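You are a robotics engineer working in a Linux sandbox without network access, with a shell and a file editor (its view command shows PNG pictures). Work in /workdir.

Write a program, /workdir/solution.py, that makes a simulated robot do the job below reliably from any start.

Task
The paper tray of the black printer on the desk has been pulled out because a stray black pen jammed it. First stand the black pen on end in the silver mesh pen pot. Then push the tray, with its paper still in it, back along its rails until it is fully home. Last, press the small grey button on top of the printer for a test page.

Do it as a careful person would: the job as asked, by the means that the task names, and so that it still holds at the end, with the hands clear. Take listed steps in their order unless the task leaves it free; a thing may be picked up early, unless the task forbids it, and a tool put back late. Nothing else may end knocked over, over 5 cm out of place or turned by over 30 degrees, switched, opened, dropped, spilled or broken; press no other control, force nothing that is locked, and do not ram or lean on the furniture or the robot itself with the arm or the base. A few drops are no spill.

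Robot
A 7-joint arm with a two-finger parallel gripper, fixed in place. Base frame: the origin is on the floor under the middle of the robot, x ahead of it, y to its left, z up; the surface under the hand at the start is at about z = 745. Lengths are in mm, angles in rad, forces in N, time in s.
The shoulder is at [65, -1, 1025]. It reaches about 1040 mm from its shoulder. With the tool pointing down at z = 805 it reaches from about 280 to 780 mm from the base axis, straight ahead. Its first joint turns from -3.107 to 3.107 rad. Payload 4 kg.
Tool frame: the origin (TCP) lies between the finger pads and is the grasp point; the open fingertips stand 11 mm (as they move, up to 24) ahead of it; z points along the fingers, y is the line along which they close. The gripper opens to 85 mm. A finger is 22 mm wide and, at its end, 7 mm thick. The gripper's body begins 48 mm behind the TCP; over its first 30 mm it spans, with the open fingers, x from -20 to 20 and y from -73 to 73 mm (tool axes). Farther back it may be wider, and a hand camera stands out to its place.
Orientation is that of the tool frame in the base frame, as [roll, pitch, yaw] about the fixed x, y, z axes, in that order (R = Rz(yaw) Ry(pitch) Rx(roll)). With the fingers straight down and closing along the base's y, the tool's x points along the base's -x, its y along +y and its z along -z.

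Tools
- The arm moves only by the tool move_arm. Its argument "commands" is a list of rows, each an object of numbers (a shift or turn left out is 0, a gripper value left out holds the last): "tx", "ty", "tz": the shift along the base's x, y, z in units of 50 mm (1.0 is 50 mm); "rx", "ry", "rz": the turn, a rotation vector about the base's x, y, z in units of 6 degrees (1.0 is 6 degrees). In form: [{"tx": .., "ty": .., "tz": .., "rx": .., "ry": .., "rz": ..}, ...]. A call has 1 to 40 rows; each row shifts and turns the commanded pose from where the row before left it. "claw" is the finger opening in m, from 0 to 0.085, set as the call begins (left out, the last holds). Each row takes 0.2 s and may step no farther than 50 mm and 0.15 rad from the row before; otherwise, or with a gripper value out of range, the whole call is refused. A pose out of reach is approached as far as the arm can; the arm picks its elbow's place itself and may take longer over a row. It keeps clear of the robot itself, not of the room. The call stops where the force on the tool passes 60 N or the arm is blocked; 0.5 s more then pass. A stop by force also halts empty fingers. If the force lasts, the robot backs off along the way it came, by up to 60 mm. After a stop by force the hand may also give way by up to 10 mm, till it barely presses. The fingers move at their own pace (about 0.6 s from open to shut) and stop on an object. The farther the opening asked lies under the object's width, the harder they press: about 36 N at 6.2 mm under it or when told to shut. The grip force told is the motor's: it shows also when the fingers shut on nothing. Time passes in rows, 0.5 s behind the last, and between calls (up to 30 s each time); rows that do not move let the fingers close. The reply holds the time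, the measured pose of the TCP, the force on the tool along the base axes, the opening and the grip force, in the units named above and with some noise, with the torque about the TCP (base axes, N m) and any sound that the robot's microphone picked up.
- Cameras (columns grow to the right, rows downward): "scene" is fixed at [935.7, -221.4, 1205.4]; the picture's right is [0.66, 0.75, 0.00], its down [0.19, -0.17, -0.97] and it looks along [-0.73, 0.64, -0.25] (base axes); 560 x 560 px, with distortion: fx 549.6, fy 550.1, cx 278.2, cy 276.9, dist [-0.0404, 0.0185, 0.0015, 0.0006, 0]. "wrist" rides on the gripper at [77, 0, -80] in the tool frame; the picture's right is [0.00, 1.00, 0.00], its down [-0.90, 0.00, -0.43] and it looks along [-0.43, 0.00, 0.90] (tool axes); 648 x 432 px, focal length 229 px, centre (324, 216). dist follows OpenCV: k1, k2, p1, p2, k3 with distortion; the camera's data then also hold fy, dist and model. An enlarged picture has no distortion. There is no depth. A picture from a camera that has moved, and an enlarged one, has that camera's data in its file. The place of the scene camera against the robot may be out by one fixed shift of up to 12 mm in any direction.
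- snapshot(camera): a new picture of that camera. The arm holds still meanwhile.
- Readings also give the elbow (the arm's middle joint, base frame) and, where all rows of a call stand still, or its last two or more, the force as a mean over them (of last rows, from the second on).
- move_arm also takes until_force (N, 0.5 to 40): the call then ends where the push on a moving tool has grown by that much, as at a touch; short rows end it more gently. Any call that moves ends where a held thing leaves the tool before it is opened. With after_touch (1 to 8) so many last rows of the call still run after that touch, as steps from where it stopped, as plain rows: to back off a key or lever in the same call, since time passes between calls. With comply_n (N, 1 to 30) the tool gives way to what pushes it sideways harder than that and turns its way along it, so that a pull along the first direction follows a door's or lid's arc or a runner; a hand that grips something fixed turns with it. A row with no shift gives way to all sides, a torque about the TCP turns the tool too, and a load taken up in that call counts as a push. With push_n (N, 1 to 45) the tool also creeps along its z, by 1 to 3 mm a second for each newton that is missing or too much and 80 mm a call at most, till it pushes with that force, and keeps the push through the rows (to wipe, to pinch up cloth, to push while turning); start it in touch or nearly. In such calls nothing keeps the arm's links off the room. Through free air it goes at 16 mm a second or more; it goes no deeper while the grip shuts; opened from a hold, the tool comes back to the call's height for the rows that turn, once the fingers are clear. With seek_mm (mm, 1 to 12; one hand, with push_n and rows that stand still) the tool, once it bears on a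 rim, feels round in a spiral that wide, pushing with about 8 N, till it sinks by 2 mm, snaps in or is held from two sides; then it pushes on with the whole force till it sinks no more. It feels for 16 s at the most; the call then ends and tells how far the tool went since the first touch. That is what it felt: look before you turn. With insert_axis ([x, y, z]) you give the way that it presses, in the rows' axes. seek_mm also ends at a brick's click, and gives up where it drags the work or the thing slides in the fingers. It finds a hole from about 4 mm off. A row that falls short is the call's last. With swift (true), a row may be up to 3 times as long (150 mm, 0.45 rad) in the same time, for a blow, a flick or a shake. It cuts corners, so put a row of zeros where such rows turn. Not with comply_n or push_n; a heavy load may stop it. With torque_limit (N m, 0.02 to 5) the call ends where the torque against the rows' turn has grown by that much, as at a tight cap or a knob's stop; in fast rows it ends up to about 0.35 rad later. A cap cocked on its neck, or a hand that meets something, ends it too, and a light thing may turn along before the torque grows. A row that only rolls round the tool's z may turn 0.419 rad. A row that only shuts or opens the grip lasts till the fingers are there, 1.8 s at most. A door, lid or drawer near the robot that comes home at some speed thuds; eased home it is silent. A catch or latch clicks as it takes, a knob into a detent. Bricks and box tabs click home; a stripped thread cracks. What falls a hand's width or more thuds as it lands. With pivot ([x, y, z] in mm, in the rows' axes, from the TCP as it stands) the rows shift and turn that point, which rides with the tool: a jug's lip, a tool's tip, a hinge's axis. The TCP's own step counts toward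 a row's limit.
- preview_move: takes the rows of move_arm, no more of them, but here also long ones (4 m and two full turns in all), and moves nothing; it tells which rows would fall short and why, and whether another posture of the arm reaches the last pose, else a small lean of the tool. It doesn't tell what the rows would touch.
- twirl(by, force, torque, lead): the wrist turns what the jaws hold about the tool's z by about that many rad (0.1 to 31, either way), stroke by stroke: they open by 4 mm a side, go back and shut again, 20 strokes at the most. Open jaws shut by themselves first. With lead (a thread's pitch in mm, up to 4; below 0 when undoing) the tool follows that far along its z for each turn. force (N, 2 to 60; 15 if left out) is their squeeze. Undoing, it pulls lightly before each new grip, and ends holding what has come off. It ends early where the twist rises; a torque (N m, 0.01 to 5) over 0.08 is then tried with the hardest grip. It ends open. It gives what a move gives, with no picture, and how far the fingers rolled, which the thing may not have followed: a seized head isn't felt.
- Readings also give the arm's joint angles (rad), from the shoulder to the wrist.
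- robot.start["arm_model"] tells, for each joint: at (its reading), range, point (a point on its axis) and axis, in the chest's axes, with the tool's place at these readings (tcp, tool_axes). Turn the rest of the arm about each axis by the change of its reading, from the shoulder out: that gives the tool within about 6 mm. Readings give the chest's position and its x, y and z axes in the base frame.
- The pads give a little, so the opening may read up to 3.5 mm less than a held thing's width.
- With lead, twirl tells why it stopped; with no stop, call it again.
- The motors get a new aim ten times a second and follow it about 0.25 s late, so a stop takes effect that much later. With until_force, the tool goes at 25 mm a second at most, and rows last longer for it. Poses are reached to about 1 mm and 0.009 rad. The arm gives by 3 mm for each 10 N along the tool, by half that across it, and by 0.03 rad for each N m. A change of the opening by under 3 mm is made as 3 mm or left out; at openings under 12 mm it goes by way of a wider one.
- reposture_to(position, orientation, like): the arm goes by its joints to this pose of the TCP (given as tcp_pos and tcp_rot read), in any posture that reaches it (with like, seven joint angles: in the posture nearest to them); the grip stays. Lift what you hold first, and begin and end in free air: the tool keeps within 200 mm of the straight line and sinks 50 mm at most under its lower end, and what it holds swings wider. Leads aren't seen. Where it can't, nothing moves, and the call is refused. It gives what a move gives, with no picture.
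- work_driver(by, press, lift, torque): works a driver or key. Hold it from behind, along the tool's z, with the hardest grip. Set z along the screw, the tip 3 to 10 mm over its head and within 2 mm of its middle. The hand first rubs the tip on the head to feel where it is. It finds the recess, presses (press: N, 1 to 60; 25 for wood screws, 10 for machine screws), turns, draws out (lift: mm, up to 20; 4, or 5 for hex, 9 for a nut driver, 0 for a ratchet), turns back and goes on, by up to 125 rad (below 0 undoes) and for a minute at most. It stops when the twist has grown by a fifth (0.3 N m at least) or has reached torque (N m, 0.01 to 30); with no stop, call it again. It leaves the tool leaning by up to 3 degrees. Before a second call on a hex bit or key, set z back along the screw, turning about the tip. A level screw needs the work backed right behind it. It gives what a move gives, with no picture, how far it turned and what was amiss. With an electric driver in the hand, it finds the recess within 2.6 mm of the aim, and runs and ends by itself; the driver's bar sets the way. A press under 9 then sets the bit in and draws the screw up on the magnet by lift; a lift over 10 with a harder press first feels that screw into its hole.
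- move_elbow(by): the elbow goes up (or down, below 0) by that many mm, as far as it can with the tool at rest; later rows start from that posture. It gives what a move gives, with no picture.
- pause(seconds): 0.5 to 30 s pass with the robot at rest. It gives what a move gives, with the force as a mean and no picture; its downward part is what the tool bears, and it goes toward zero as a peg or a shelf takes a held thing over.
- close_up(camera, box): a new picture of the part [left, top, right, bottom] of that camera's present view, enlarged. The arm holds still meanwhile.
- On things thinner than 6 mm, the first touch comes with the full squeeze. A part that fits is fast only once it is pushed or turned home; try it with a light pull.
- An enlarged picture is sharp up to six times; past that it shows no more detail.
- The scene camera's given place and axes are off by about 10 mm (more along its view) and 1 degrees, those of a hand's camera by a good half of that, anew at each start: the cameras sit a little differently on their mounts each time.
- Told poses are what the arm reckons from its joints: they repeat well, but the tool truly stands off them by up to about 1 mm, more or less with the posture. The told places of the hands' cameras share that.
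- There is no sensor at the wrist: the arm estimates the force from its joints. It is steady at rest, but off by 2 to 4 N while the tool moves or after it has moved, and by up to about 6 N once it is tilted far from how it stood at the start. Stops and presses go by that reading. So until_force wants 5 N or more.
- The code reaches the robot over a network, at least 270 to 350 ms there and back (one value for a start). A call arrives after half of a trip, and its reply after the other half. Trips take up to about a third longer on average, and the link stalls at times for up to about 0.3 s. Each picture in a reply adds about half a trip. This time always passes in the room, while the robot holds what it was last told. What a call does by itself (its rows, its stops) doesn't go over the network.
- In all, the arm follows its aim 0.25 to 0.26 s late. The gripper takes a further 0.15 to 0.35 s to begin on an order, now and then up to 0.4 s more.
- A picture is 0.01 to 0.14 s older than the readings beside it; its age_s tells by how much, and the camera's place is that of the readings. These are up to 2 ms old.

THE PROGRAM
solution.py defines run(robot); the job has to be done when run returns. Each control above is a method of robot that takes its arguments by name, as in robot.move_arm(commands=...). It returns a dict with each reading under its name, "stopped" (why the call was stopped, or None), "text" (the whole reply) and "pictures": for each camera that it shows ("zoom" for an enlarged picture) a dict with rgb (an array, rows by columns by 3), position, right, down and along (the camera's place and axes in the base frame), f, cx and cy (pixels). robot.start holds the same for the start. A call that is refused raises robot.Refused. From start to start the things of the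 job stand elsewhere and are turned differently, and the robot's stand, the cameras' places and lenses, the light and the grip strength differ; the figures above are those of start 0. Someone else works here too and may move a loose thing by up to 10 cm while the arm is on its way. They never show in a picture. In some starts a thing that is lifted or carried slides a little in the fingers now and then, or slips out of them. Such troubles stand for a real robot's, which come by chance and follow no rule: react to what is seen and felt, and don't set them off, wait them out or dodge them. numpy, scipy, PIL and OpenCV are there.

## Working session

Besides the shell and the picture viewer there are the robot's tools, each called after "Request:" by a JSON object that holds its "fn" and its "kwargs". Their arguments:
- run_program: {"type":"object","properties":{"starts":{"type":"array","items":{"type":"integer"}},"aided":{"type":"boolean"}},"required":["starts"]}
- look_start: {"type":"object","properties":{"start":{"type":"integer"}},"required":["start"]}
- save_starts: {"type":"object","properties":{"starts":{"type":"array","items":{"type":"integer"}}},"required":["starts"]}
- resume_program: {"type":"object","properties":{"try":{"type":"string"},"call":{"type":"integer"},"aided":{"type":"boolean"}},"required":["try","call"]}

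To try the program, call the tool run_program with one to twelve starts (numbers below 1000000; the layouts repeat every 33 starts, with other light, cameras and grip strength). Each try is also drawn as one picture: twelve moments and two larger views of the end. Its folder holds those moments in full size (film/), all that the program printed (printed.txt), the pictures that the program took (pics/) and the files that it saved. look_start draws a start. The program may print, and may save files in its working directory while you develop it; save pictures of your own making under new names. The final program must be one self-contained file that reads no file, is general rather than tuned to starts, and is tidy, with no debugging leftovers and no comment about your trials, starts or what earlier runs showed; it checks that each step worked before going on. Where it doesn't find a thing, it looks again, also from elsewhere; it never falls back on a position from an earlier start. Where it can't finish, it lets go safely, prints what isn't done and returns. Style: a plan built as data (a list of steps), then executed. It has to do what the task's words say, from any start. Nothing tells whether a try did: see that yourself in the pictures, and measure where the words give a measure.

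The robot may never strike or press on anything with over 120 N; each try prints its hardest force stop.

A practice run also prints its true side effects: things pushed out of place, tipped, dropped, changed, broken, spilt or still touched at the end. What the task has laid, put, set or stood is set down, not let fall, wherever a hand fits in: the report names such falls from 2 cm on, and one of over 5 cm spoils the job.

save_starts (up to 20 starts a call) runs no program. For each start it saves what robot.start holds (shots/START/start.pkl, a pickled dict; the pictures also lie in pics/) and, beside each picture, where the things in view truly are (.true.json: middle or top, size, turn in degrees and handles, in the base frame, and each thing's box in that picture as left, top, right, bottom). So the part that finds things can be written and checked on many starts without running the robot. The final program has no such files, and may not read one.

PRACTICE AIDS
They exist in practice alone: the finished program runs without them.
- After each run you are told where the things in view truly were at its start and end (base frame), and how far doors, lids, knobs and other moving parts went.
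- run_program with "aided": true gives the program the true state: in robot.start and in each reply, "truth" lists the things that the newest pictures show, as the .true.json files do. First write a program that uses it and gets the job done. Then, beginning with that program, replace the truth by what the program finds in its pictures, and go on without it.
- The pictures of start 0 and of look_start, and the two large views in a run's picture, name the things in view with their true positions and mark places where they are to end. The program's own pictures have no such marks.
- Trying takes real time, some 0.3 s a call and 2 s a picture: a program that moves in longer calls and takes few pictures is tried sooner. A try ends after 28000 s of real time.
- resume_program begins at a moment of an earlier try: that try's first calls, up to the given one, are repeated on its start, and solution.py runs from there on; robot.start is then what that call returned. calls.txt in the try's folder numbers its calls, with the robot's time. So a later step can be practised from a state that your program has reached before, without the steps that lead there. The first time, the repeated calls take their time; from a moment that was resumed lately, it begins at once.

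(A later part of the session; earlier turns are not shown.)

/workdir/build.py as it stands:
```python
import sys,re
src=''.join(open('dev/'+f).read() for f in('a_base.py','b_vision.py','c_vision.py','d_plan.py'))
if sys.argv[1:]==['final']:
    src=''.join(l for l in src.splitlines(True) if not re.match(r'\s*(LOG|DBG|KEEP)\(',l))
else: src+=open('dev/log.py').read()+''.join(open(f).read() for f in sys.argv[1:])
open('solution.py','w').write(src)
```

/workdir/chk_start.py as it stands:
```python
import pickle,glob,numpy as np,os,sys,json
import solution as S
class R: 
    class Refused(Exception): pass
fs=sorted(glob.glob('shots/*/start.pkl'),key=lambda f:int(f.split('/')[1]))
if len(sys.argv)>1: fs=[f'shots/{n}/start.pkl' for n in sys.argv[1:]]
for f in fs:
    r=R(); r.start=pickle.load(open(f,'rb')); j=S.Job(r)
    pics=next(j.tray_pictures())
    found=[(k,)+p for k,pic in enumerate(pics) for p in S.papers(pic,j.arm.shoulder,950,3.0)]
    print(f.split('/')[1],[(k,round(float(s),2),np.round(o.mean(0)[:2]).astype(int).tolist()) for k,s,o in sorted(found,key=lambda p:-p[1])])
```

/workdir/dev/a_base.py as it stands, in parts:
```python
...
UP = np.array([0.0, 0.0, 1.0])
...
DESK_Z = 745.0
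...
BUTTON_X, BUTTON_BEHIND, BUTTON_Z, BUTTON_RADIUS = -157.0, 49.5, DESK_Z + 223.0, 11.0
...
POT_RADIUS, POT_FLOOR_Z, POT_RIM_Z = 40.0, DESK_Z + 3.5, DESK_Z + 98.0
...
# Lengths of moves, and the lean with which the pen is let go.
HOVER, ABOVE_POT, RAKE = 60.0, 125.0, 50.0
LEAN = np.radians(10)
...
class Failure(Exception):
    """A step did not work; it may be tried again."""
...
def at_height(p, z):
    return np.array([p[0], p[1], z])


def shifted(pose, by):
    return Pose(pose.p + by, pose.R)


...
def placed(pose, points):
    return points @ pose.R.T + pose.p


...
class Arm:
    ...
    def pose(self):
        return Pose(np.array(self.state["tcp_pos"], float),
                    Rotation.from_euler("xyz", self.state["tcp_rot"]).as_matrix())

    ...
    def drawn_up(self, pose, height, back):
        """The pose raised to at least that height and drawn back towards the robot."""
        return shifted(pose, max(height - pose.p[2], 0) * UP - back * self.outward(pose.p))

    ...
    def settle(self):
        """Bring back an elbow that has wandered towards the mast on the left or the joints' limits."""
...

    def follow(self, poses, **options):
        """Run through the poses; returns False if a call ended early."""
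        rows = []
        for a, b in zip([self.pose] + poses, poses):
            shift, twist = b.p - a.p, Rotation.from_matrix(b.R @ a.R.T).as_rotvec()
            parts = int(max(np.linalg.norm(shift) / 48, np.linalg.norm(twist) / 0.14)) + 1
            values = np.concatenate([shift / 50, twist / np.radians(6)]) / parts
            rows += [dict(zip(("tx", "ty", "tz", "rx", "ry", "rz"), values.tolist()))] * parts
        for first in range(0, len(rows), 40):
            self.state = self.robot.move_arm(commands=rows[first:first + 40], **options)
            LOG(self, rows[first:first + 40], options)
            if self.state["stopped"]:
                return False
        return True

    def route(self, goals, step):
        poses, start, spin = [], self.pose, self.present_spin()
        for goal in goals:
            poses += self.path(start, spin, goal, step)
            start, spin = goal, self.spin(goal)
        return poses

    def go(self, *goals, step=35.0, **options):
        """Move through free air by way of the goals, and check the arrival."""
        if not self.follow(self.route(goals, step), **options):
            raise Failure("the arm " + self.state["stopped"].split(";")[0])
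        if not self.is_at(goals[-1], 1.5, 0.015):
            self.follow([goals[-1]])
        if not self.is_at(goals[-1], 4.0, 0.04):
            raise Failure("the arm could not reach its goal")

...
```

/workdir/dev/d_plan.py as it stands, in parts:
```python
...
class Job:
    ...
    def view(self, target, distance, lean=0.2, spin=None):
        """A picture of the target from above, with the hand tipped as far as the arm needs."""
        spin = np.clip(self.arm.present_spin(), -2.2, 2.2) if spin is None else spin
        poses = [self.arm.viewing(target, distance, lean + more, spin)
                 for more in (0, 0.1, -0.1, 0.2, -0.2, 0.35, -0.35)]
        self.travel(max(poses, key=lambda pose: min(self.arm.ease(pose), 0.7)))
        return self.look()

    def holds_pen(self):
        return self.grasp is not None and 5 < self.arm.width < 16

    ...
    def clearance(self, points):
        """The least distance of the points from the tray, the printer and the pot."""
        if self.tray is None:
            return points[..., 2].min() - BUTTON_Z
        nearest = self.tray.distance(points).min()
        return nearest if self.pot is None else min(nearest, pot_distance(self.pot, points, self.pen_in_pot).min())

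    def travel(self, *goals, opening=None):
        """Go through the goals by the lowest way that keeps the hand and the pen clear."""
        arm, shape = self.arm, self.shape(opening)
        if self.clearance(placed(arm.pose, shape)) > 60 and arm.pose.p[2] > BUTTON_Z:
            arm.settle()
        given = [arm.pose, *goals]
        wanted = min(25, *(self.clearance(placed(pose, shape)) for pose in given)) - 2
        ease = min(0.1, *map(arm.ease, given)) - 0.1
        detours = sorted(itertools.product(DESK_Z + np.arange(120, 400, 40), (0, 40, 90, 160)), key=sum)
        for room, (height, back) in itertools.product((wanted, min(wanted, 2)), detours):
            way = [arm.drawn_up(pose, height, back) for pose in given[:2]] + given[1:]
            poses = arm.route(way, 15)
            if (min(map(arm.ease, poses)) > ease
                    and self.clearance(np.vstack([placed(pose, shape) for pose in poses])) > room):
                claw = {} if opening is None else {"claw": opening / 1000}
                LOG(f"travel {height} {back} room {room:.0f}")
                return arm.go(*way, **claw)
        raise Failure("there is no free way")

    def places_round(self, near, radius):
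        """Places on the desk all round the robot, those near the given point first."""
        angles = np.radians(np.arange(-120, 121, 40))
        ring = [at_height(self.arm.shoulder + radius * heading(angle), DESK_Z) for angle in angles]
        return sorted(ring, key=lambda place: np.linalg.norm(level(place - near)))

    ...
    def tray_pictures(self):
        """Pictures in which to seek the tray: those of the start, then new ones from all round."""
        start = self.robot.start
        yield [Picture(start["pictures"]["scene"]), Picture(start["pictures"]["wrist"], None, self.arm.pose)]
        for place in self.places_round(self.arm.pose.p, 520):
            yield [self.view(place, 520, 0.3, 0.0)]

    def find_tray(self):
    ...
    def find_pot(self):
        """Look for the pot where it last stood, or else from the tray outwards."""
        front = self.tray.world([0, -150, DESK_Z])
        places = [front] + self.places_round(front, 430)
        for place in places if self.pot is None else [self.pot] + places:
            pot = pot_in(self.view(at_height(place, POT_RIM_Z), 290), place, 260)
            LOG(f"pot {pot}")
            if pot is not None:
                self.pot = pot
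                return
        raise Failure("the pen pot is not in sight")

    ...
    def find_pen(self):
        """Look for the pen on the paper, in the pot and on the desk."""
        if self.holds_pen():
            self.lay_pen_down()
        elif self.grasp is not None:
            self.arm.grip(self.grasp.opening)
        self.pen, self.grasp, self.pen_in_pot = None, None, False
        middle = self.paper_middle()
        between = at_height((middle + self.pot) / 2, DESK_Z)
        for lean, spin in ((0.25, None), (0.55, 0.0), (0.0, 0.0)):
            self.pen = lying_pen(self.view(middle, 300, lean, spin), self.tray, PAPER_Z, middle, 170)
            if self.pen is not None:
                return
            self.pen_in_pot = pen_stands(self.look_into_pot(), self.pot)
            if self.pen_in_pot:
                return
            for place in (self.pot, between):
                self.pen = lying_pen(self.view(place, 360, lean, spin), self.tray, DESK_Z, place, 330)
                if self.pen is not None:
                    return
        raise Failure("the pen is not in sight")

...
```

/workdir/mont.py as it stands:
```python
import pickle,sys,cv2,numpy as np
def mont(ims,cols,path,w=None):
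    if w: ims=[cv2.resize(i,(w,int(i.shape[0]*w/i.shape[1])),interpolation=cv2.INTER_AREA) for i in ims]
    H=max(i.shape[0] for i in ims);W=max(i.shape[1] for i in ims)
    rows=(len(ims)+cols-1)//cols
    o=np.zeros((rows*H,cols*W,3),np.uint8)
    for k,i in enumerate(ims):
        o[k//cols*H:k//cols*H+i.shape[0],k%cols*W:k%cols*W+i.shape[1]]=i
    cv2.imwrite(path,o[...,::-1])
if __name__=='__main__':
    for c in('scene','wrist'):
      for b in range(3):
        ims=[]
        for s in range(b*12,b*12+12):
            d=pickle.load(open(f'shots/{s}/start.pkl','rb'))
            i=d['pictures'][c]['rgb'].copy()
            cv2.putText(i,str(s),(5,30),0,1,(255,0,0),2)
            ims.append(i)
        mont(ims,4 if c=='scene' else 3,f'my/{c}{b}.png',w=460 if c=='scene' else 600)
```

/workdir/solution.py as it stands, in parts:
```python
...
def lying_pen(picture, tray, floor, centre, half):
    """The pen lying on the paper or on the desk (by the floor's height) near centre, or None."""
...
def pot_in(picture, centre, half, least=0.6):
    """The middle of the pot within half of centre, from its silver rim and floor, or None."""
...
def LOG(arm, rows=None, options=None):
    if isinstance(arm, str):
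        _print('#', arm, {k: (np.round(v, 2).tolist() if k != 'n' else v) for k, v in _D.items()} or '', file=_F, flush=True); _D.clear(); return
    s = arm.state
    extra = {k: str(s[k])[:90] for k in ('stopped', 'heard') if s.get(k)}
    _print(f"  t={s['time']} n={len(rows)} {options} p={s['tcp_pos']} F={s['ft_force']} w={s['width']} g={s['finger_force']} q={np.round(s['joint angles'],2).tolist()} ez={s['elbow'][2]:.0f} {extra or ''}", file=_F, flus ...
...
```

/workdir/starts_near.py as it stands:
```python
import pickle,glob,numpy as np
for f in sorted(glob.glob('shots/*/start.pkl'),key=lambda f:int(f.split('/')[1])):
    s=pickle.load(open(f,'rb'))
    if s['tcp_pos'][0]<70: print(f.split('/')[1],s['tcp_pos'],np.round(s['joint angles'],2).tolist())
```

```bash
cd /workdir && python - <<'E'
p='dev/a_base.py'; s=open(p).read()
old=s[s.index("    def follow(self, poses, **options):"):s.index("        for first in range(0, len(rows), 40):")]
new='''    def rows(self, poses):
        """The rows of a call that lead through the poses."""
        rows = []
        for a, b in zip([self.pose] + poses, poses):
            shift, twist = b.p - a.p, Rotation.from_matrix(b.R @ a.R.T).as_rotvec()
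            parts = int(max(np.linalg.norm(shift) / 48, np.linalg.norm(twist) / 0.14)) + 1
            values = np.concatenate([shift / 50, twist / np.radians(6)]) / parts
            rows += [dict(zip(("tx", "ty", "tz", "rx", "ry", "rz"), values.tolist()))] * parts
        return rows

    def follow(self, poses, **options):
        """Run through the poses; returns False if a call ended early."""
        rows = self.rows(poses)
'''
s=s.replace(old,new)
s=s.replace('''    def go(self, *goals, step=35.0, **options):
''','''    def meets_itself(self, goals):
        """Whether the robot's own body would stop the arm on its way through the goals."""
        preview = self.robot.preview_move(commands=self.rows(self.route(goals, STRIDE))[:40])
        LOG(preview["text"][:150]) if "short" in preview["text"] else 0
        return "robot's body" in preview["text"]

    def go(self, *goals, step=STRIDE, **options):
''')
s=s.replace("HOVER, ABOVE_POT, RAKE = 60.0, 125.0, 50.0","HOVER, ABOVE_POT, RAKE, STRIDE = 60.0, 125.0, 50.0, 35.0")
open(p,'w').write(s)

p='dev/d_plan.py'; s=open(p).read()
old=s[s.index("    def travel(self, *goals, opening=None):"):s.index("    def places_round(self")]
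new='''    def free_ways(self, goals, shape):
        """Ways through the goals that keep the shape clear of the things, the lowest first.

        A way that begins high up also comes with a dip, which lets the forearm pass the robot's mast.
        """
        arm, given = self.arm, [self.arm.pose, *goals]
        wanted = min(25, *(self.clearance(placed(pose, shape)) for pose in given)) - 2
        ease = min(0.1, *map(arm.ease, given)) - 0.1
        detours = sorted(itertools.product(DESK_Z + np.arange(120, 400, 40), (0, 40, 90, 160)), key=sum)
        for room, (height, back) in itertools.product((wanted, min(wanted, 2)), detours):
            first, second = (arm.drawn_up(pose, height, back) for pose in given[:2])
            for dip in (0, 30, 60) if first.p[2] > BUTTON_Z + 120 else (0,):
                way = [shifted(first, -dip * UP), second, *goals]
                poses = arm.route(way, 15)
                if (min(map(arm.ease, poses)) <= ease
                        or self.clearance(np.vstack([placed(pose, shape) for pose in poses])) <= room):
                    break
                LOG(f"way {height} {back} dip {dip} room {room:.0f}")
                yield way

    def travel(self, *goals, opening=None):
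        """Go through the goals by a way that is clear of the things and of the robot itself."""
        arm, shape = self.arm, self.shape(opening)
        if self.clearance(placed(arm.pose, shape)) > 60 and arm.pose.p[2] > BUTTON_Z:
            arm.settle()
        claw = {} if opening is None else {"claw": opening / 1000}
        for way in itertools.islice(self.free_ways(goals, shape), 15):
            if not arm.meets_itself(way):
                return arm.go(*way, **claw)
        raise Failure("there is no free way")

'''
s=s.replace(old,new)
s=s.replace('''    def holds_pen(self):
''','''    def views(self, targets, *how):
        """(target, picture) for each of the targets that the arm can get a view of."""
        for target in targets:
            with contextlib.suppress(Failure):
                yield target, self.view(target, *how)

    def holds_pen(self):
''')
s=s.replace('''        for place in self.places_round(self.arm.pose.p, 520):
            yield [self.view(place, 520, 0.3, 0.0)]
''','''        for _, picture in self.views(self.places_round(self.arm.pose.p, 520), 520, 0.3, 0.0):
            yield [picture]
''')
s=s.replace('''        places = [front] + self.places_round(front, 430)
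        for place in places if self.pot is None else [self.pot] + places:
            pot = pot_in(self.view(at_height(place, POT_RIM_Z), 290), place, 260)
''','''        places = ([] if self.pot is None else [self.pot]) + [front] + self.places_round(front, 430)
        for place, picture in self.views([at_height(place, POT_RIM_Z) for place in places], 290):
            pot = pot_in(picture, place, 260)
''')
s=s.replace('''            for place in (self.pot, between):
                self.pen = lying_pen(self.view(place, 360, lean, spin), self.tray, DESK_Z, place, 330)
''','''            for place, picture in self.views((self.pot, between), 360, lean, spin):
                self.pen = lying_pen(picture, self.tray, DESK_Z, place, 330)
''')
open(p,'w').write(s)

p='build.py'; s=open(p).read()
s=s.replace("else: src+=","""    src=re.sub(r'\\n{4,}','\\n\\n\\n',src)
    src=re.sub(r'(?<!\\n)\\n\\n(# -{20,}|Pen = namedtuple)',r'\\n\\n\\n\\1',src)
else: src+=""")
open(p,'w').write(s)
E
python build.py && python -m py_compile solution.py && python starts_near.py && python chk_start.py $(ls shots | awk '$1>1000') | cut -c1-120
```

```text
13 [21.9, 375.2, 1190.7] [1.45, 0.18, -0.28, 1.21, 0.05, 1.76, 1.42]
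29 [-57.9, 371.0, 1127.7] [1.4, 0.23, -0.63, 1.38, 0.14, 1.58, 1.13]
34 [-2.6, 376.4, 1128.1] [1.73, 0.16, -0.0, 1.42, 0.0, 1.56, 1.41]
99 [58.3, 371.0, 1178.7] [1.63, 0.14, 0.08, 1.28, -0.01, 1.72, 1.58]
100 [-45.6, 373.6, 1165.1] [1.45, 0.22, -0.52, 1.26, 0.11, 1.69, 1.19]
862 [-16.0, 375.9, 1128.2] [1.64, 0.17, -0.16, 1.41, 0.03, 1.56, 1.35]
1027 [-52.3, 372.8, 1127.2] [1.43, 0.22, -0.56, 1.39, 0.11, 1.57, 1.17]
1035 [-1.3, 376.1, 1170.1] [1.74, 0.16, 0.02, 1.28, -0.0, 1.7, 1.42]
1054 [-46.5, 373.5, 1127.9] [1.45, 0.21, -0.51, 1.39, 0.1, 1.57, 1.19]
1065 [-11.4, 375.8, 1127.6] [1.68, 0.17, -0.09, 1.41, 0.02, 1.56, 1.37]
1081 [43.8, 373.5, 1128.1] [1.61, 0.14, -0.0, 1.44, 0.0, 1.56, 1.53]
1083 [22.3, 375.4, 1157.5] [1.68, 0.15, 0.01, 1.33, -0.0, 1.66, 1.48]
1087 [65.0, 370.5, 1158.6] [1.59, 0.13, 0.04, 1.35, -0.0, 1.65, 1.6]
1091 [-39.0, 374.3, 1127.9] [1.48, 0.2, -0.44, 1.39, 0.09, 1.57, 1.23]
1099 [18.9, 376.1, 1127.4] [1.67, 0.15, -0.01, 1.43, 0.0, 1.56, 1.47]
1104 [13.0, 376.1, 1127.7] [1.68, 0.15, -0.01, 1.43, 0.0, 1.56, 1.45]
1024 [(0, 1.0, [381, 626]), (1, 1.0, [405, 620]), (1, 0.28, [930, 74])]
1025 [(0, 1.0, [403, 568]), (1, 0.99, [375, 609]), (1, 0.52, [102, -145]), (1, 0.26, [-53, -131])]
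1026 [(0, 1.0, [383, 580]), (1, 0.98, [386, 612])]
1027 [(0, 1.0, [373, 678]), (1, 0.54, [418, 576])]
1032 [(1, 0.97, [386, 608]), (0, 0.96, [382, 611]), (1, 0.54, [109, -149]), (0, 0.5, [362, -79])]
1033 [(0, 1.0, [383, 628]), (1, 1.0, [389, 589]), (1, 0.28, [665, -469]), (1, 0.24, [654, 403])]
1035 [(0, 1.0, [427, 608]), (1, 0.98, [464, 542]), (1, 0.34, [164, 180])]
1036 [(0, 0.99, [507, 632]), (1, 0.85, [492, 530]), (1, 0.42, [202, 162]), (1, 0.29, [-115, 135]), (1, 0.25, [-1, -158])
1038 [(1, 1.0, [440, 639]), (0, 0.98, [426, 683])]
1042 [(0, 1.0, [530, 558]), (1, 1.0, [493, 609])]
1048 [(1, 1.0, [386, 605]), (0, 0.97, [387, 607]), (1, 0.6, [345, -149]), (1, 0.35, [904, 75]), (0, 0.28, [325, -90])]
1050 [(0, 1.0, [445, 574]), (1, 0.95, [425, 614]), (1, 0.66, [138, -88])]
1052 [(0, 1.0, [414, 598]), (1, 1.0, [394, 588]), (1, 0.6, [113, -120])]
1054 [(0, 1.0, [411, 590]), (1, 0.86, [396, 555])]
1056 [(0, 1.0, [491, 648]), (1, 1.0, [487, 572])]
1057 [(0, 1.0, [385, 620]), (1, 0.94, [372, 612]), (0, 0.3, [318, -90]), (1, 0.25, [923, 54])]
1058 [(0, 1.0, [366, 595]), (1, 0.98, [380, 613]), (1, 0.32, [915, 94])]
1059 [(0, 1.0, [403, 608]), (1, 1.0, [383, 605]), (1, 0.44, [894, -71])]
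1060 [(0, 1.0, [384, 694]), (1, 0.48, [114, -145]), (1, 0.34, [404, 557]), (1, 0.33, [-24, -144]), (1, 0.3, [135, 216])]
1065 [(0, 1.0, [367, 565]), (1, 0.76, [415, 548]), (1, 0.24, [119, 241])]
1066 [(0, 1.0, [409, 598]), (1, 0.99, [351, 586]), (1, 0.48, [94, -97]), (1, 0.41, [-42, -170])]
1068 [(0, 1.0, [435, 615]), (1, 0.98, [437, 618]), (1, 0.22, [937, 60])]
1069 [(0, 1.0, [483, 579]), (1, 0.78, [494, 522]), (1, 0.38, [197, 171]), (1, 0.34, [-42, -158])]
1071 [(1, 1.0, [444, 677]), (0, 0.99, [410, 607])]
1075 [(0, 0.99, [500, 645]), (1, 0.59, [513, 527]), (1, 0.47, [-47, -127])]
1081 [(0, 1.0, [383, 599]), (1, 0.7, [394, 527]), (1, 0.41, [-133, 106])]
1083 [(0, 1.0, [442, 613]), (1, 0.95, [452, 533])]
1085 [(0, 1.0, [440, 565]), (1, 1.0, [387, 575]), (1, 0.83, [384, -141]), (1, 0.69, [122, -132]), (0, 0.32, [-679, 871])
1087 [(1, 1.0, [357, 596]), (0, 0.9, [370, 633]), (1, 0.23, [-127, 156])]
1089 [(1, 1.0, [490, 623]), (0, 0.99, [483, 623])]
1090 [(0, 1.0, [364, 604]), (1, 1.0, [401, 610]), (1, 0.23, [933, 60])]
1091 [(0, 1.0, [380, 582]), (1, 0.87, [389, 537])]
1092 [(0, 1.0, [423, 648]), (1, 0.98, [398, 598]), (1, 0.29, [937, 73])]
1093 [(1, 1.0, [375, 644]), (0, 0.97, [376, 646]), (1, 0.42, [658, 812]), (0, 0.35, [340, -58])]
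1098 [(0, 1.0, [385, 640]), (1, 1.0, [392, 590]), (1, 0.58, [926, -618]), (1, 0.36, [810, 642])]
1099 [(0, 1.0, [393, 646]), (1, 0.77, [406, 544]), (1, 0.42, [132, -166])]
1101 [(0, 1.0, [451, 658]), (1, 0.22, [180, 185])]
1102 [(0, 1.0, [462, 620]), (1, 1.0, [469, 586]), (1, 0.5, [206, 187])]
1104 [(0, 1.0, [415, 713]), (1, 0.53, [436, 574])]
1108 [(0, 1.0, [478, 596]), (1, 1.0, [482, 594])]
```

Request:
{"fn": "run_program", "kwargs": {"starts": [862,34,1027,1035,1054,1065,1081,1083,1091,1099,1104,1087], "aided": true}}

```text
start 862: the program ran to its end; ended at 167 s after 80 calls; force stops 0; side effects: none; picture: runs/036_start862/film.png
truly, at the start (base frame, mm): pen middle [422.0, 567.0, 787.0], turned -27.0 degrees; pen pot middle [350.0, 250.0, 794.0], turned 90.0 degrees; laser printer paper tray middle [390.0, 621.0, 774.0], slid to 220.0 (shut 0.0, open 246.0); laser printer print button middle [233.0, 775.0, 964.0], slid to -0.0 (shut 0.0, open 3.0); mobile phone middle [-95.0, 392.0, 751.0], turned 90.0 degrees; invoice middle [-50.0, 470.0, 746.0], turned 170.0 degrees
truly, at the end (base frame, mm): pen middle [331.0, 264.0, 818.0], turned -36.0 degrees; pen pot middle [350.0, 250.0, 794.0], turned 90.0 degrees; laser printer paper tray middle [390.0, 841.0, 774.0], slid to 0.0 (shut 0.0, open 246.0); laser printer print button middle [233.0, 775.0, 964.0], slid to -0.0 (shut 0.0, open 3.0); tape dispenser middle [100.0, 660.0, 781.0], turned 170.0 degrees; invoice middle [-50.0, 470.0, 746.0], turned 170.0 degrees
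truly, parts that move: laser printer paper tray slides from 0 (shut) to 246 (open) mm: 220 at the start, -0 to 220 on the way, 0 at the end; laser printer print button slides from 0 (shut) to 3 (open) mm: -0 at the start, -0 to 3 on the way, -0 at the end; stapler arm turns from 0 (shut) to 9 (open) degrees: -0 at the start, -0 to -0 on the way, -0 at the end
Could not pick up the pen: the fingers missed the pen.
The job is done.

start 34: the program ran to its end; ended at 164 s after 82 calls; force stops 0; side effects: none; picture: runs/036_start34/film.png
truly, at the start (base frame, mm): pen middle [425.0, 581.0, 787.0], turned 165.0 degrees; pen pot middle [350.0, 200.0, 794.0], turned 90.0 degrees; laser printer paper tray middle [390.0, 571.0, 774.0], slid to 220.0 (shut 0.0, open 246.0); laser printer print button middle [233.0, 725.0, 964.0], slid to -0.0 (shut 0.0, open 3.0); invoice middle [-50.0, 420.0, 746.0], turned 170.0 degrees; mobile phone middle [-95.0, 342.0, 751.0], turned 90.0 degrees; computer power button middle [-82.0, 767.0, 1055.0], slid to -0.0 (shut 0.0, open 3.0); tape dispenser middle [100.0, 610.0, 781.0], turned 170.0 degrees
truly, at the end (base frame, mm): pen middle [337.0, 224.0, 819.0], turned 117.0 degrees; pen pot middle [350.0, 200.0, 794.0], turned 90.0 degrees; laser printer paper tray middle [390.0, 791.0, 774.0], slid to 0.0 (shut 0.0, open 246.0); laser printer print button middle [233.0, 725.0, 964.0], slid to -0.0 (shut 0.0, open 3.0); tape dispenser middle [100.0, 610.0, 781.0], turned 170.0 degrees; computer power button middle [-82.0, 767.0, 1055.0], slid to -0.0 (shut 0.0, open 3.0); invoice middle [-50.0, 420.0, 746.0], turned 170.0 degrees
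truly, parts that move: laser printer paper tray slides from 0 (shut) to 246 (open) mm: 220 at the start, -0 to 220 on the way, 0 at the end; laser printer print button slides from 0 (shut) to 3 (open) mm: -0 at the start, -0 to 3 on the way, -0 at the end; computer power button slides from 0 (shut) to 3 (open) mm: -0 at the start, -0 to -0 on the way, -0 at the end; stapler arm turns from 0 (shut) to 9 (open) degrees: -0 at the start, -0 to -0 on the way, -0 at the end
Could not carry the pen to the pot: the arm stopped in row 5: the held thing left the tool.
The job is done.

start 1027: the program ran to its end; ended at 176 s after 81 calls; force stops 0; side effects: none; picture: runs/036_start1027/film.png
truly, at the start (base frame, mm): pen middle [422.0, 567.0, 787.0], turned -27.0 degrees; pen pot middle [350.0, 250.0, 794.0], turned 90.0 degrees; laser printer paper tray middle [390.0, 621.0, 774.0], slid to 220.0 (shut 0.0, open 246.0); laser printer print button middle [233.0, 775.0, 964.0], slid to -0.0 (shut 0.0, open 3.0); mobile phone middle [-95.0, 392.0, 751.0], turned 90.0 degrees; invoice middle [-50.0, 470.0, 746.0], turned 170.0 degrees
truly, at the end (base frame, mm): pen middle [362.0, 228.0, 818.0], turned -70.0 degrees; pen pot middle [350.0, 250.0, 794.0], turned 90.0 degrees; laser printer paper tray middle [390.0, 841.0, 774.0], slid to 0.0 (shut 0.0, open 246.0); laser printer print button middle [233.0, 775.0, 964.0], slid to -0.0 (shut 0.0, open 3.0); tape dispenser middle [100.0, 660.0, 781.0], turned 170.0 degrees; invoice middle [-50.0, 470.0, 746.0], turned 170.0 degrees; computer power button middle [-82.0, 817.0, 1055.0], slid to -0.0 (shut 0.0, open 3.0)
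truly, parts that move: laser printer paper tray slides from 0 (shut) to 246 (open) mm: 220 at the start, -0 to 220 on the way, 0 at the end; laser printer print button slides from 0 (shut) to 3 (open) mm: -0 at the start, -0 to 3 on the way, -0 at the end; stapler arm turns from 0 (shut) to 9 (open) degrees: -0 at the start, -0 to -0 on the way, -0 at the end; computer power button slides from 0 (shut) to 3 (open) mm: -0 at the start, -0 to -0 on the way, -0 at the end
Could not pick up the pen: the arm stopped in row 3: the held thing left the tool.
The job is done.

start 1035: the program ran to its end; ended at 276 s after 146 calls; force stops 0; side effects: none; picture: runs/036_start1035/film.png
truly, at the start (base frame, mm): pen middle [447.0, 517.0, 787.0], turned -40.0 degrees; pen pot middle [400.0, 200.0, 794.0], turned 90.0 degrees; laser printer paper tray middle [440.0, 571.0, 774.0], slid to 220.0 (shut 0.0, open 246.0); laser printer print button middle [283.0, 725.0, 964.0], slid to -0.0 (shut 0.0, open 3.0); computer power button middle [-32.0, 767.0, 1055.0], slid to -0.0 (shut 0.0, open 3.0); mobile phone middle [-45.0, 342.0, 751.0], turned 90.0 degrees; invoice middle [0.0, 420.0, 746.0], turned 170.0 degrees
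truly, at the end (base frame, mm): pen middle [398.0, 194.0, 808.0], turned -66.0 degrees; pen pot middle [402.0, 190.0, 794.0], turned 94.0 degrees; laser printer paper tray middle [440.0, 791.0, 774.0], slid to 0.0 (shut 0.0, open 246.0); laser printer print button middle [283.0, 725.0, 964.0], slid to -0.0 (shut 0.0, open 3.0); tape dispenser middle [150.0, 610.0, 781.0], turned 170.0 degrees; invoice middle [0.0, 420.0, 746.0], turned 170.0 degrees
truly, parts that move: laser printer paper tray slides from 0 (shut) to 246 (open) mm: 220 at the start, -0 to 220 on the way, 0 at the end; laser printer print button slides from 0 (shut) to 3 (open) mm: -0 at the start, -0 to 3 on the way, -0 at the end; computer power button slides from 0 (shut) to 3 (open) mm: -0 at the start, -0 to -0 on the way, -0 at the end; stapler arm turns from 0 (shut) to 9 (open) degrees: -0 at the start, -0 to -0 on the way, -0 at the end
Could not let go of the pen: the pen does not stand in the pot.
Could not pick up the pen: the pen has moved.
Could not pick up the pen: the pen has moved.
Could not pick up the pen: the fingers missed the pen.
The job is done.

start 1054: the program ran to its end; ended at 177 s after 82 calls; force stops 0; side effects: none; picture: runs/036_start1054/film.png
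truly, at the start (base frame, mm): pen middle [389.0, 534.0, 787.0], turned -45.0 degrees; pen pot middle [350.0, 200.0, 794.0], turned 90.0 degrees; laser printer paper tray middle [390.0, 571.0, 774.0], slid to 220.0 (shut 0.0, open 246.0); laser printer print button middle [233.0, 725.0, 964.0], slid to -0.0 (shut 0.0, open 3.0); mobile phone middle [-95.0, 342.0, 751.0], turned 90.0 degrees; invoice middle [-50.0, 420.0, 746.0], turned 170.0 degrees; computer power button middle [-82.0, 767.0, 1055.0], slid to -0.0 (shut 0.0, open 3.0)
truly, at the end (base frame, mm): pen middle [368.0, 181.0, 819.0], turned -46.0 degrees; pen pot middle [350.0, 200.0, 794.0], turned 90.0 degrees; laser printer paper tray middle [390.0, 791.0, 774.0], slid to 0.0 (shut 0.0, open 246.0); laser printer print button middle [233.0, 725.0, 964.0], slid to -0.0 (shut 0.0, open 3.0); tape dispenser middle [100.0, 610.0, 781.0], turned 170.0 degrees; computer power button middle [-82.0, 767.0, 1055.0], slid to -0.0 (shut 0.0, open 3.0); invoice middle [-50.0, 420.0, 746.0], turned 170.0 degrees
truly, parts that move: laser printer paper tray slides from 0 (shut) to 246 (open) mm: 220 at the start, -0 to 220 on the way, 0 at the end; laser printer print button slides from 0 (shut) to 3 (open) mm: -0 at the start, -0 to 3 on the way, -0 at the end; computer power button slides from 0 (shut) to 3 (open) mm: -0 at the start, -0 to -0 on the way, -0 at the end; stapler arm turns from 0 (shut) to 9 (open) degrees: -0 at the start, -0 to -0 on the way, -0 at the end
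Could not pick up the pen: the fingers missed the pen.
The job is done.

start 1065: the program ran to its end; ended at 151 s after 68 calls; force stops 0; side effects: none; picture: runs/036_start1065/film.png
truly, at the start (base frame, mm): pen middle [428.0, 494.0, 787.0], turned -164.0 degrees; pen pot middle [350.0, 200.0, 794.0], turned 90.0 degrees; laser printer paper tray middle [390.0, 571.0, 774.0], slid to 220.0 (shut 0.0, open 246.0); laser printer print button middle [233.0, 725.0, 964.0], slid to -0.0 (shut 0.0, open 3.0); invoice middle [-50.0, 420.0, 746.0], turned 170.0 degrees; mobile phone middle [-95.0, 342.0, 751.0], turned 90.0 degrees; computer power button middle [-82.0, 767.0, 1055.0], slid to -0.0 (shut 0.0, open 3.0); tape dispenser middle [100.0, 610.0, 781.0], turned 170.0 degrees
truly, at the end (base frame, mm): pen middle [365.0, 181.0, 817.0], turned 146.0 degrees; pen pot middle [350.0, 200.0, 794.0], turned 90.0 degrees; laser printer paper tray middle [390.0, 791.0, 774.0], slid to 0.0 (shut 0.0, open 246.0); laser printer print button middle [233.0, 725.0, 964.0], slid to -0.0 (shut 0.0, open 3.0); tape dispenser middle [100.0, 610.0, 781.0], turned 170.0 degrees; computer power button middle [-82.0, 767.0, 1055.0], slid to -0.0 (shut 0.0, open 3.0); invoice middle [-50.0, 420.0, 746.0], turned 170.0 degrees
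truly, parts that move: laser printer paper tray slides from 0 (shut) to 246 (open) mm: 220 at the start, -0 to 220 on the way, 0 at the end; laser printer print button slides from 0 (shut) to 3 (open) mm: -0 at the start, -0 to 2.8 on the way, -0 at the end; computer power button slides from 0 (shut) to 3 (open) mm: -0 at the start, -0 to -0 on the way, -0 at the end; stapler arm turns from 0 (shut) to 9 (open) degrees: -0 at the start, -0 to -0 on the way, -0 at the end
The job is done.

start 1081: the program ran to its end; ended at 143 s after 66 calls; force stops 0; side effects: none; picture: runs/036_start1081/film.png
truly, at the start (base frame, mm): pen middle [419.0, 565.0, 787.0], turned -35.0 degrees; pen pot middle [350.0, 200.0, 794.0], turned 90.0 degrees; laser printer paper tray middle [390.0, 571.0, 774.0], slid to 220.0 (shut 0.0, open 246.0); laser printer print button middle [233.0, 725.0, 964.0], slid to -0.0 (shut 0.0, open 3.0); invoice middle [-50.0, 420.0, 746.0], turned 170.0 degrees; mobile phone middle [-95.0, 342.0, 751.0], turned 90.0 degrees; computer power button middle [-82.0, 767.0, 1055.0], slid to -0.0 (shut 0.0, open 3.0); tape dispenser middle [100.0, 610.0, 781.0], turned 170.0 degrees
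truly, at the end (base frame, mm): pen middle [359.0, 177.0, 819.0], turned -65.0 degrees; pen pot middle [350.0, 200.0, 794.0], turned 90.0 degrees; laser printer paper tray middle [390.0, 791.0, 774.0], slid to 0.0 (shut 0.0, open 246.0); laser printer print button middle [233.0, 725.0, 964.0], slid to -0.0 (shut 0.0, open 3.0); tape dispenser middle [100.0, 610.0, 781.0], turned 170.0 degrees; computer power button middle [-82.0, 767.0, 1055.0], slid to -0.0 (shut 0.0, open 3.0); invoice middle [-50.0, 420.0, 746.0], turned 170.0 degrees
truly, parts that move: laser printer paper tray slides from 0 (shut) to 246 (open) mm: 220 at the start, -0 to 220 on the way, 0 at the end; laser printer print button slides from 0 (shut) to 3 (open) mm: -0 at the start, -0 to 3 on the way, -0 at the end; computer power button slides from 0 (shut) to 3 (open) mm: -0 at the start, -0 to -0 on the way, -0 at the end; stapler arm turns from 0 (shut) to 9 (open) degrees: -0 at the start, -0 to -0 on the way, -0 at the end
The job is done.

start 1083: the program ran to its end; ended at 242 s after 182 calls; force stops 0; side effects: none; picture: runs/036_start1083/film.png
truly, at the start (base frame, mm): pen middle [429.0, 609.0, 787.0], turned -26.0 degrees; pen pot middle [400.0, 200.0, 794.0], turned 90.0 degrees; laser printer paper tray middle [440.0, 571.0, 774.0], slid to 220.0 (shut 0.0, open 246.0); laser printer print button middle [283.0, 725.0, 964.0], slid to -0.0 (shut 0.0, open 3.0); computer power button middle [-32.0, 767.0, 1055.0], slid to -0.0 (shut 0.0, open 3.0); mobile phone middle [-45.0, 342.0, 751.0], turned 90.0 degrees; invoice middle [0.0, 420.0, 746.0], turned 170.0 degrees
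truly, at the end (base frame, mm): pen middle [420.0, 711.0, 787.0], turned -21.0 degrees; pen pot middle [400.0, 200.0, 794.0], turned 90.0 degrees; laser printer paper tray middle [440.0, 571.0, 774.0], slid to 220.0 (shut 0.0, open 246.0); laser printer print button middle [283.0, 725.0, 964.0], slid to -0.0 (shut 0.0, open 3.0); stack of paper middle [440.0, 621.0, 776.0], turned 0.0 degrees
truly, parts that move: laser printer paper tray slides from 0 (shut) to 246 (open) mm: 220 at the start, 220 to 220 on the way, 220 at the end; laser printer print button slides from 0 (shut) to 3 (open) mm: -0 at the start, -0 to -0 on the way, -0 at the end; computer power button slides from 0 (shut) to 3 (open) mm: -0 at the start, -0 to -0 on the way, -0 at the end; stapler arm turns from 0 (shut) to 9 (open) degrees: -0 at the start, -0 to -0 on the way, -0 at the end
Could not pick up the pen: the fingers missed the pen.
Could not find the pen: the pen is not in sight.
Could not find the pen: the pen is not in sight.
Could not find the pen: the pen is not in sight.
Could not find the pen: the pen is not in sight.
Not done: find the pen, pick up the pen, carry the pen to the pot, stand the pen on the pot's floor, let go of the pen, push the t

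start 1091: the program ran to its end; ended at 141 s after 68 calls; force stops 0; side effects: none; picture: runs/036_start1091/film.png
truly, at the start (base frame, mm): pen middle [385.0, 541.0, 787.0], turned -58.0 degrees; pen pot middle [350.0, 200.0, 794.0], turned 90.0 degrees; laser printer paper tray middle [390.0, 571.0, 774.0], slid to 220.0 (shut 0.0, open 246.0); laser printer print button middle [233.0, 725.0, 964.0], slid to -0.0 (shut 0.0, open 3.0); mobile phone middle [-95.0, 342.0, 751.0], turned 90.0 degrees; invoice middle [-50.0, 420.0, 746.0], turned 170.0 degrees; computer power button middle [-82.0, 767.0, 1055.0], slid to -0.0 (shut 0.0, open 3.0)
truly, at the end (base frame, mm): pen middle [356.0, 176.0, 818.0], turned -76.0 degrees; pen pot middle [350.0, 200.0, 794.0], turned 90.0 degrees; laser printer paper tray middle [390.0, 791.0, 774.0], slid to 0.0 (shut 0.0, open 246.0); laser printer print button middle [233.0, 725.0, 964.0], slid to -0.0 (shut 0.0, open 3.0); tape dispenser middle [100.0, 610.0, 781.0], turned 170.0 degrees; computer power button middle [-82.0, 767.0, 1055.0], slid to -0.0 (shut 0.0, open 3.0); invoice middle [-50.0, 420.0, 746.0], turned 170.0 degrees
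truly, parts that move: laser printer paper tray slides from 0 (shut) to 246 (open) mm: 220 at the start, -0 to 220 on the way, 0 at the end; laser printer print button slides from 0 (shut) to 3 (open) mm: -0 at the start, -0 to 3 on the way, -0 at the end; computer power button slides from 0 (shut) to 3 (open) mm: -0 at the start, -0 to -0 on the way, -0 at the end; stapler arm turns from 0 (shut) to 9 (open) degrees: -0 at the start, -0 to -0 on the way, -0 at the end
The job is done.

start 1099: the program ran to its end; ended at 142 s after 66 calls; force stops 0; side effects: none; picture: runs/036_start1099/film.png
truly, at the start (base frame, mm): pen middle [443.0, 602.0, 787.0], turned 137.0 degrees; pen pot middle [350.0, 200.0, 794.0], turned 90.0 degrees; laser printer paper tray middle [390.0, 571.0, 774.0], slid to 220.0 (shut 0.0, open 246.0); laser printer print button middle [233.0, 725.0, 964.0], slid to -0.0 (shut 0.0, open 3.0); invoice middle [-50.0, 420.0, 746.0], turned 170.0 degrees; mobile phone middle [-95.0, 342.0, 751.0], turned 90.0 degrees; computer power button middle [-82.0, 767.0, 1055.0], slid to -0.0 (shut 0.0, open 3.0); tape dispenser middle [100.0, 610.0, 781.0], turned 170.0 degrees
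truly, at the end (base frame, mm): pen middle [365.0, 180.0, 818.0], turned 126.0 degrees; pen pot middle [350.0, 200.0, 794.0], turned 90.0 degrees; laser printer paper tray middle [390.0, 791.0, 774.0], slid to 0.0 (shut 0.0, open 246.0); laser printer print button middle [233.0, 725.0, 964.0], slid to -0.0 (shut 0.0, open 3.0); tape dispenser middle [100.0, 610.0, 781.0], turned 170.0 degrees; computer power button middle [-82.0, 767.0, 1055.0], slid to -0.0 (shut 0.0, open 3.0); invoice middle [-50.0, 420.0, 746.0], turned 170.0 degrees
truly, parts that move: laser printer paper tray slides from 0 (shut) to 246 (open) mm: 220 at the start, -0 to 220 on the way, 0 at the end; laser printer print button slides from 0 (shut) to 3 (open) mm: -0 at the start, -0 to 3 on the way, -0 at the end; computer power button slides from 0 (shut) to 3 (open) mm: -0 at the start, -0 to -0 on the way, -0 at the end; stapler arm turns from 0 (shut) to 9 (open) degrees: -0 at the start, -0 to -0 on the way, -0 at the end
The job is done.

start 1104: the program ran to its end; ended at 171 s after 83 calls; force stops 0; side effects: none; picture: runs/036_start1104/film.png
truly, at the start (base frame, mm): pen middle [465.0, 584.0, 787.0], turned -128.0 degrees; pen pot middle [400.0, 250.0, 794.0], turned 90.0 degrees; laser printer paper tray middle [440.0, 621.0, 774.0], slid to 220.0 (shut 0.0, open 246.0); laser printer print button middle [283.0, 775.0, 964.0], slid to -0.0 (shut 0.0, open 3.0); mobile phone middle [-45.0, 392.0, 751.0], turned 90.0 degrees; invoice middle [0.0, 470.0, 746.0], turned 170.0 degrees; computer power button middle [-32.0, 817.0, 1055.0], slid to -0.0 (shut 0.0, open 3.0)
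truly, at the end (base frame, mm): pen middle [387.0, 274.0, 819.0], turned 115.0 degrees; pen pot middle [400.0, 250.0, 794.0], turned 90.0 degrees; laser printer paper tray middle [440.0, 841.0, 774.0], slid to 0.0 (shut 0.0, open 246.0); laser printer print button middle [283.0, 775.0, 964.0], slid to -0.0 (shut 0.0, open 3.0); tape dispenser middle [150.0, 660.0, 781.0], turned 170.0 degrees; invoice middle [0.0, 470.0, 746.0], turned 170.0 degrees; mobile phone middle [-45.0, 392.0, 751.0], turned 90.0 degrees
truly, parts that move: laser printer paper tray slides from 0 (shut) to 246 (open) mm: 220 at the start, -0 to 220 on the way, 0 at the end; laser printer print button slides from 0 (shut) to 3 (open) mm: -0 at the start, -0 to 3 on the way, -0 at the end; computer power button slides from 0 (shut) to 3 (open) mm: -0 at the start, -0 to -0 on the way, -0 at the end; stapler arm turns from 0 (shut) to 9 (open) degrees: -0 at the start, -0 to -0 on the way, -0 at the end
Could not pick up the pen: the arm stopped in row 7: the held thing left the tool.
The job is done.

start 1087: the program ran to its end; ended at 189 s after 85 calls; force stops 0; side effects: none; picture: runs/036_start1087/film.png
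truly, at the start (base frame, mm): pen middle [389.0, 534.0, 787.0], turned -45.0 degrees; pen pot middle [350.0, 200.0, 794.0], turned 90.0 degrees; laser printer paper tray middle [390.0, 571.0, 774.0], slid to 220.0 (shut 0.0, open 246.0); laser printer print button middle [233.0, 725.0, 964.0], slid to -0.0 (shut 0.0, open 3.0); invoice middle [-50.0, 420.0, 746.0], turned 170.0 degrees; computer power button middle [-82.0, 767.0, 1055.0], slid to -0.0 (shut 0.0, open 3.0); mobile phone middle [-95.0, 342.0, 751.0], turned 90.0 degrees
truly, at the end (base frame, mm): pen middle [368.0, 181.0, 819.0], turned -46.0 degrees; pen pot middle [350.0, 200.0, 794.0], turned 90.0 degrees; laser printer paper tray middle [390.0, 791.0, 774.0], slid to 0.0 (shut 0.0, open 246.0); laser printer print button middle [233.0, 725.0, 964.0], slid to -0.0 (shut 0.0, open 3.0); tape dispenser middle [100.0, 610.0, 781.0], turned 170.0 degrees; computer power button middle [-82.0, 767.0, 1055.0], slid to -0.0 (shut 0.0, open 3.0); invoice middle [-50.0, 420.0, 746.0], turned 170.0 degrees
truly, parts that move: laser printer paper tray slides from 0 (shut) to 246 (open) mm: 220 at the start, -0 to 220 on the way, 0 at the end; laser printer print button slides from 0 (shut) to 3 (open) mm: -0 at the start, -0 to 3 on the way, -0 at the end; computer power button slides from 0 (shut) to 3 (open) mm: -0 at the start, -0 to -0 on the way, -0 at the end; stapler arm turns from 0 (shut) to 9 (open) degrees: -0 at the start, -0 to -0 on the way, -0 at the end
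Could not pick up the pen: the fingers missed the pen.
The job is done.
```

```bash
cd /workdir && cat lg.sh shots.py; bash lg.sh runs/036_start1083 | cut -c1-230 | sed -n 1,75p
```

```text
# short log: lg.sh run [from] [to]
sed -E 's/ q=\[[^]]*\]//; s/np\.float64//g; s/array//g; s/([0-9]\.[0-9]{2})[0-9]+/\1/g; s/; the commanded.*//; s/the force on the tool changed by as much as was asked/force/; s/ ez=[0-9]+//' $1/log.txt | grep -v "^# travel 865.0 0 " | awk -v a="${2:-== find the pen $}" -v b="${3:-== push}" '$0~a{p=1} $0~b{p=0} p' | cut -c1-170
import pickle,sys,cv2,glob
from mont import mont
def shots(run):
    S=pickle.load(open(run+'/shots.pkl','rb'))
    for s in S: s['pic']['rgb']=cv2.imdecode(s['pic']['rgb'],1)
    return S
if __name__=='__main__':
    cols,w,names=int(sys.argv[1]),int(sys.argv[2]),sys.argv[3].split(',')
    ims=[]
    for r in sys.argv[4:]:
        for k,s in enumerate(shots(r)):
            if names==['all'] or s['name'] in names or str(k) in names:
                i=s['pic']['rgb'].copy();cv2.putText(i,r.split('/')[-1]+' %d '%k+s['name'],(5,22),0,.7,(255,0,0),2);ims.append(i)
    mont(ims,cols,'my/a.png',w or None)
# == find the pen 
# way 865.0 0 dip 0 room 23 
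  t=40.4 n=12 {} p=[413.6, 485.0, 984.5] F=[2.0, -0.8, 0.8] w=85.1 g=0.1 
@ 7 find_pen w=85.1 pen [429.0, 609.0, 787.0] -26.0 0 pot [400.0, 200.0, 794.0]
# == pick up the pen {'pen': [1.0, 0.95, 1.0]}
# pen Pen(centre=([425.21, 612.00, 787.        ]), axis=([-0.89,  0.44,  0.        ]), floor=782.0) local [-15. 137. 787.] 
# grasp open 28 along [ 0.97 -0.    0.26] length 116.0 z [-0.2   0.19 -0.96] 
# way 865.0 0 dip 0 room 23 
  t=46.5 n=17 {'claw': 0.02} p=[460.3, 592.3, 870.9] F=[0.9, -0.8, 0.6] w=28.3 g=0.0 
@ 8 pick_pen_hover_over_pen w=28.3 pen [429.0, 609.0, 787.0] -26.0 0 pot [400.0, 200.0, 794.0]
# seen Pen(centre=([423.82, 613.12, 787.        ]), axis=([-0.89,  0.45,  0.        ]), floor=782.0) {'pen': [1.0, 0.95, 1.0]}
# off -0.1 along 1.7 turn 0.01 
  t=49.0 n=4 {} p=[461.6, 592.5, 824.2] F=[2.7, 0.8, 0.0] w=28.3 g=0.1 
  t=53.4 n=20 {'until_force': 5} p=[460.6, 592.4, 809.1] F=[1.5, 1.5, 3.4] w=28.3 g=0.1 {'stopped': 'stopped in row 18: force
# above -1.1 
  t=54.5 n=1 {} p=[460.5, 592.5, 810.3] F=[0.0, 0.9, 0.7] w=28.3 g=0.1 
  t=56.8 n=0 {'claw': 0} p=[460.6, 592.5, 810.3] F=[-0.2, 1.0, 0.8] w=0.0 g=15.5 
  t=59.3 n=7 {} p=[461.1, 592.8, 870.2] F=[1.7, 1.2, -1.8] w=0.0 g=14.7 
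!! Could not pick up the pen: the fingers missed the pen.
# == see where the tray is 
# == find the pen 
  t=61.9 n=0 {'claw': 28} p=[461.2, 592.7, 870.1] F=[1.7, 0.9, -1.2] w=27.9 g=0.1 
# way 865.0 0 dip 0 room 23 
  t=64.8 n=7 {} p=[448.0, 509.9, 994.5] F=[0.7, 2.2, 0.8] w=27.9 g=0.1 
@ 9 find_pen w=27.9 pen [420.0, 711.0, 787.0] -21.0 179 pot [400.0, 200.0, 794.0]
# way 865.0 0 dip 0 room 23 
  t=69.3 n=13 {} p=[418.6, 152.1, 990.1] F=[2.1, 1.7, -0.8] w=27.9 g=0.1 
@ 10 look_into_pot w=27.9 pen [420.0, 711.0, 787.0] -21.0 179 pot [400.0, 200.0, 794.0]
# pot [400.72 199.30 745.        ] {'pot': 0.99}
# way 865.0 0 dip 0 room 23 {'stands': 0.0}
  t=72.1 n=4 {} p=[386.6, 152.6, 1017.8] F=[1.6, 2.2, 1.4] w=27.9 g=0.0 
@ 11 views w=27.9 pen [420.0, 711.0, 787.0] -21.0 179 pot [400.0, 200.0, 794.0]
# way 865.0 0 dip 0 room 23 {'pen': [0.48, 0.62, 0.0]}
  t=75.6 n=7 {} p=[402.1, 316.4, 1015.5] F=[0.0, 2.1, 0.3] w=27.9 g=0.0 
@ 12 views w=27.9 pen [420.0, 711.0, 787.0] -21.0 179 pot [400.0, 200.0, 794.0]
# way 865.0 0 dip 0 room 23 {'pen': [0.26, 0.72, 0.0]}
  t=82.2 n=23 {} p=[366.6, 460.7, 958.5] F=[1.5, -0.3, 3.0] w=27.9 g=0.0 
@ 13 find_pen w=27.9 pen [420.0, 711.0, 787.0] -21.0 179 pot [400.0, 200.0, 794.0]
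# way 865.0 0 dip 0 room 23 
  t=86.4 n=11 {} p=[344.8, 167.3, 985.1] F=[-0.1, 2.1, -0.4] w=27.9 g=0.1 
@ 14 look_into_pot w=27.9 pen [420.0, 711.0, 787.0] -21.0 179 pot [400.0, 200.0, 794.0]
# pot [399.72 199.30 745.        ] {'pot': 0.99}
# way 865.0 0 dip 0 room 23 {'stands': 0.05}
  t=89.0 n=3 {} p=[323.4, 154.5, 1008.6] F=[2.5, 2.8, -0.6] w=27.9 g=0.1 
@ 15 views w=27.9 pen [420.0, 711.0, 787.0] -21.0 179 pot [400.0, 200.0, 794.0]
# way 865.0 0 dip 0 room 23 {'pen': [0.15, 0.82, 0.0], 'hue': 0.05}
  t=92.5 n=6 {} p=[333.4, 292.4, 993.0] F=[0.7, 0.4, 0.6] w=27.9 g=0.0 
@ 16 views w=27.9 pen [420.0, 711.0, 787.0] -21.0 179 pot [400.0, 200.0, 794.0]
# way 865.0 0 dip 0 room 23 {'hue': 0.00, 'pen': [0.51, 0.32, 0.0]}
  t=96.6 n=10 {} p=[417.1, 535.6, 997.7] F=[1.9, 1.0, 0.5] w=27.9 g=0.1 
@ 17 find_pen w=27.9 pen [420.0, 711.0, 787.0] -21.0 179 pot [400.0, 200.0, 794.0]
# way 865.0 0 dip 0 room 23 
  t=101.5 n=13 {} p=[343.8, 166.3, 985.6] F=[0.2, 3.0, -0.5] w=27.9 g=0.0 
@ 18 look_into_pot w=27.9 pen [420.0, 711.0, 787.0] -21.0 179 pot [400.0, 200.0, 794.0]
# pot [399.72 199.30 745.        ] {'pot': 0.99}
# way 865.0 0 dip 0 room 23 {'stands': 0.05}
  t=104.2 n=4 {} p=[370.9, 182.1, 1021.5] F=[0.7, 0.2, 0.5] w=27.9 g=0.1 
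@ 19 views w=27.9 pen [420.0, 711.0, 787.0] -21.0 179 pot [400.0, 200.0, 794.0]
# way 865.0 0 dip 0 room 23 
  t=107.8 n=8 {} p=[396.2, 360.1, 1021.0] F=[1.2, 0.0, 0.6] w=27.9 g=0.1 
@ 20 views w=27.9 pen [420.0, 711.0, 787.0] -21.0 179 pot [400.0, 200.0, 794.0]
!! Could not find the pen: the pen is not in sight.
# == find the pen {'hue': 0.12, 'pen': [0.18, 0.74, 0.0]}
# way 865.0 0 dip 0 room 23 
  t=111.1 n=6 {} p=[387.8, 491.5, 982.1] F=[0.7, 1.4, 1.2] w=27.9 g=0.1 
@ 21 find_pen w=27.9 pen [420.0, 711.0, 787.0] -21.0 179 pot [400.0, 200.0, 794.0]
# way 865.0 0 dip 0 room 23 
  t=115.5 n=12 {} p=[343.9, 167.1, 984.8] F=[0.6, 1.3, 0.5] w=27.9 g=0.0 
@ 22 look_into_pot w=27.9 pen [420.0, 711.0, 787.0] -21.0 179 pot [400.0, 200.0, 794.0]
# pot [399.72 199.30 745.        ] {'pot': 0.99}
# way 865.0 0 dip 0 room 23 {'stands': 0.05}
  t=118.3 n=4 {} p=[358.5, 175.3, 1020.1] F=[0.2, -0.3, 0.3] w=27.9 g=0.1 
@ 23 views w=27.9 pen [420.0, 711.0, 787.0] -21.0 179 pot [400.0, 200.0, 794.0]
# way 865.0 0 dip 0 room 23 
  t=121.7 n=6 {} p=[350.6, 310.8, 1004.0] F=[1.1, 2.0, 0.2] w=27.9 g=0.0 
```

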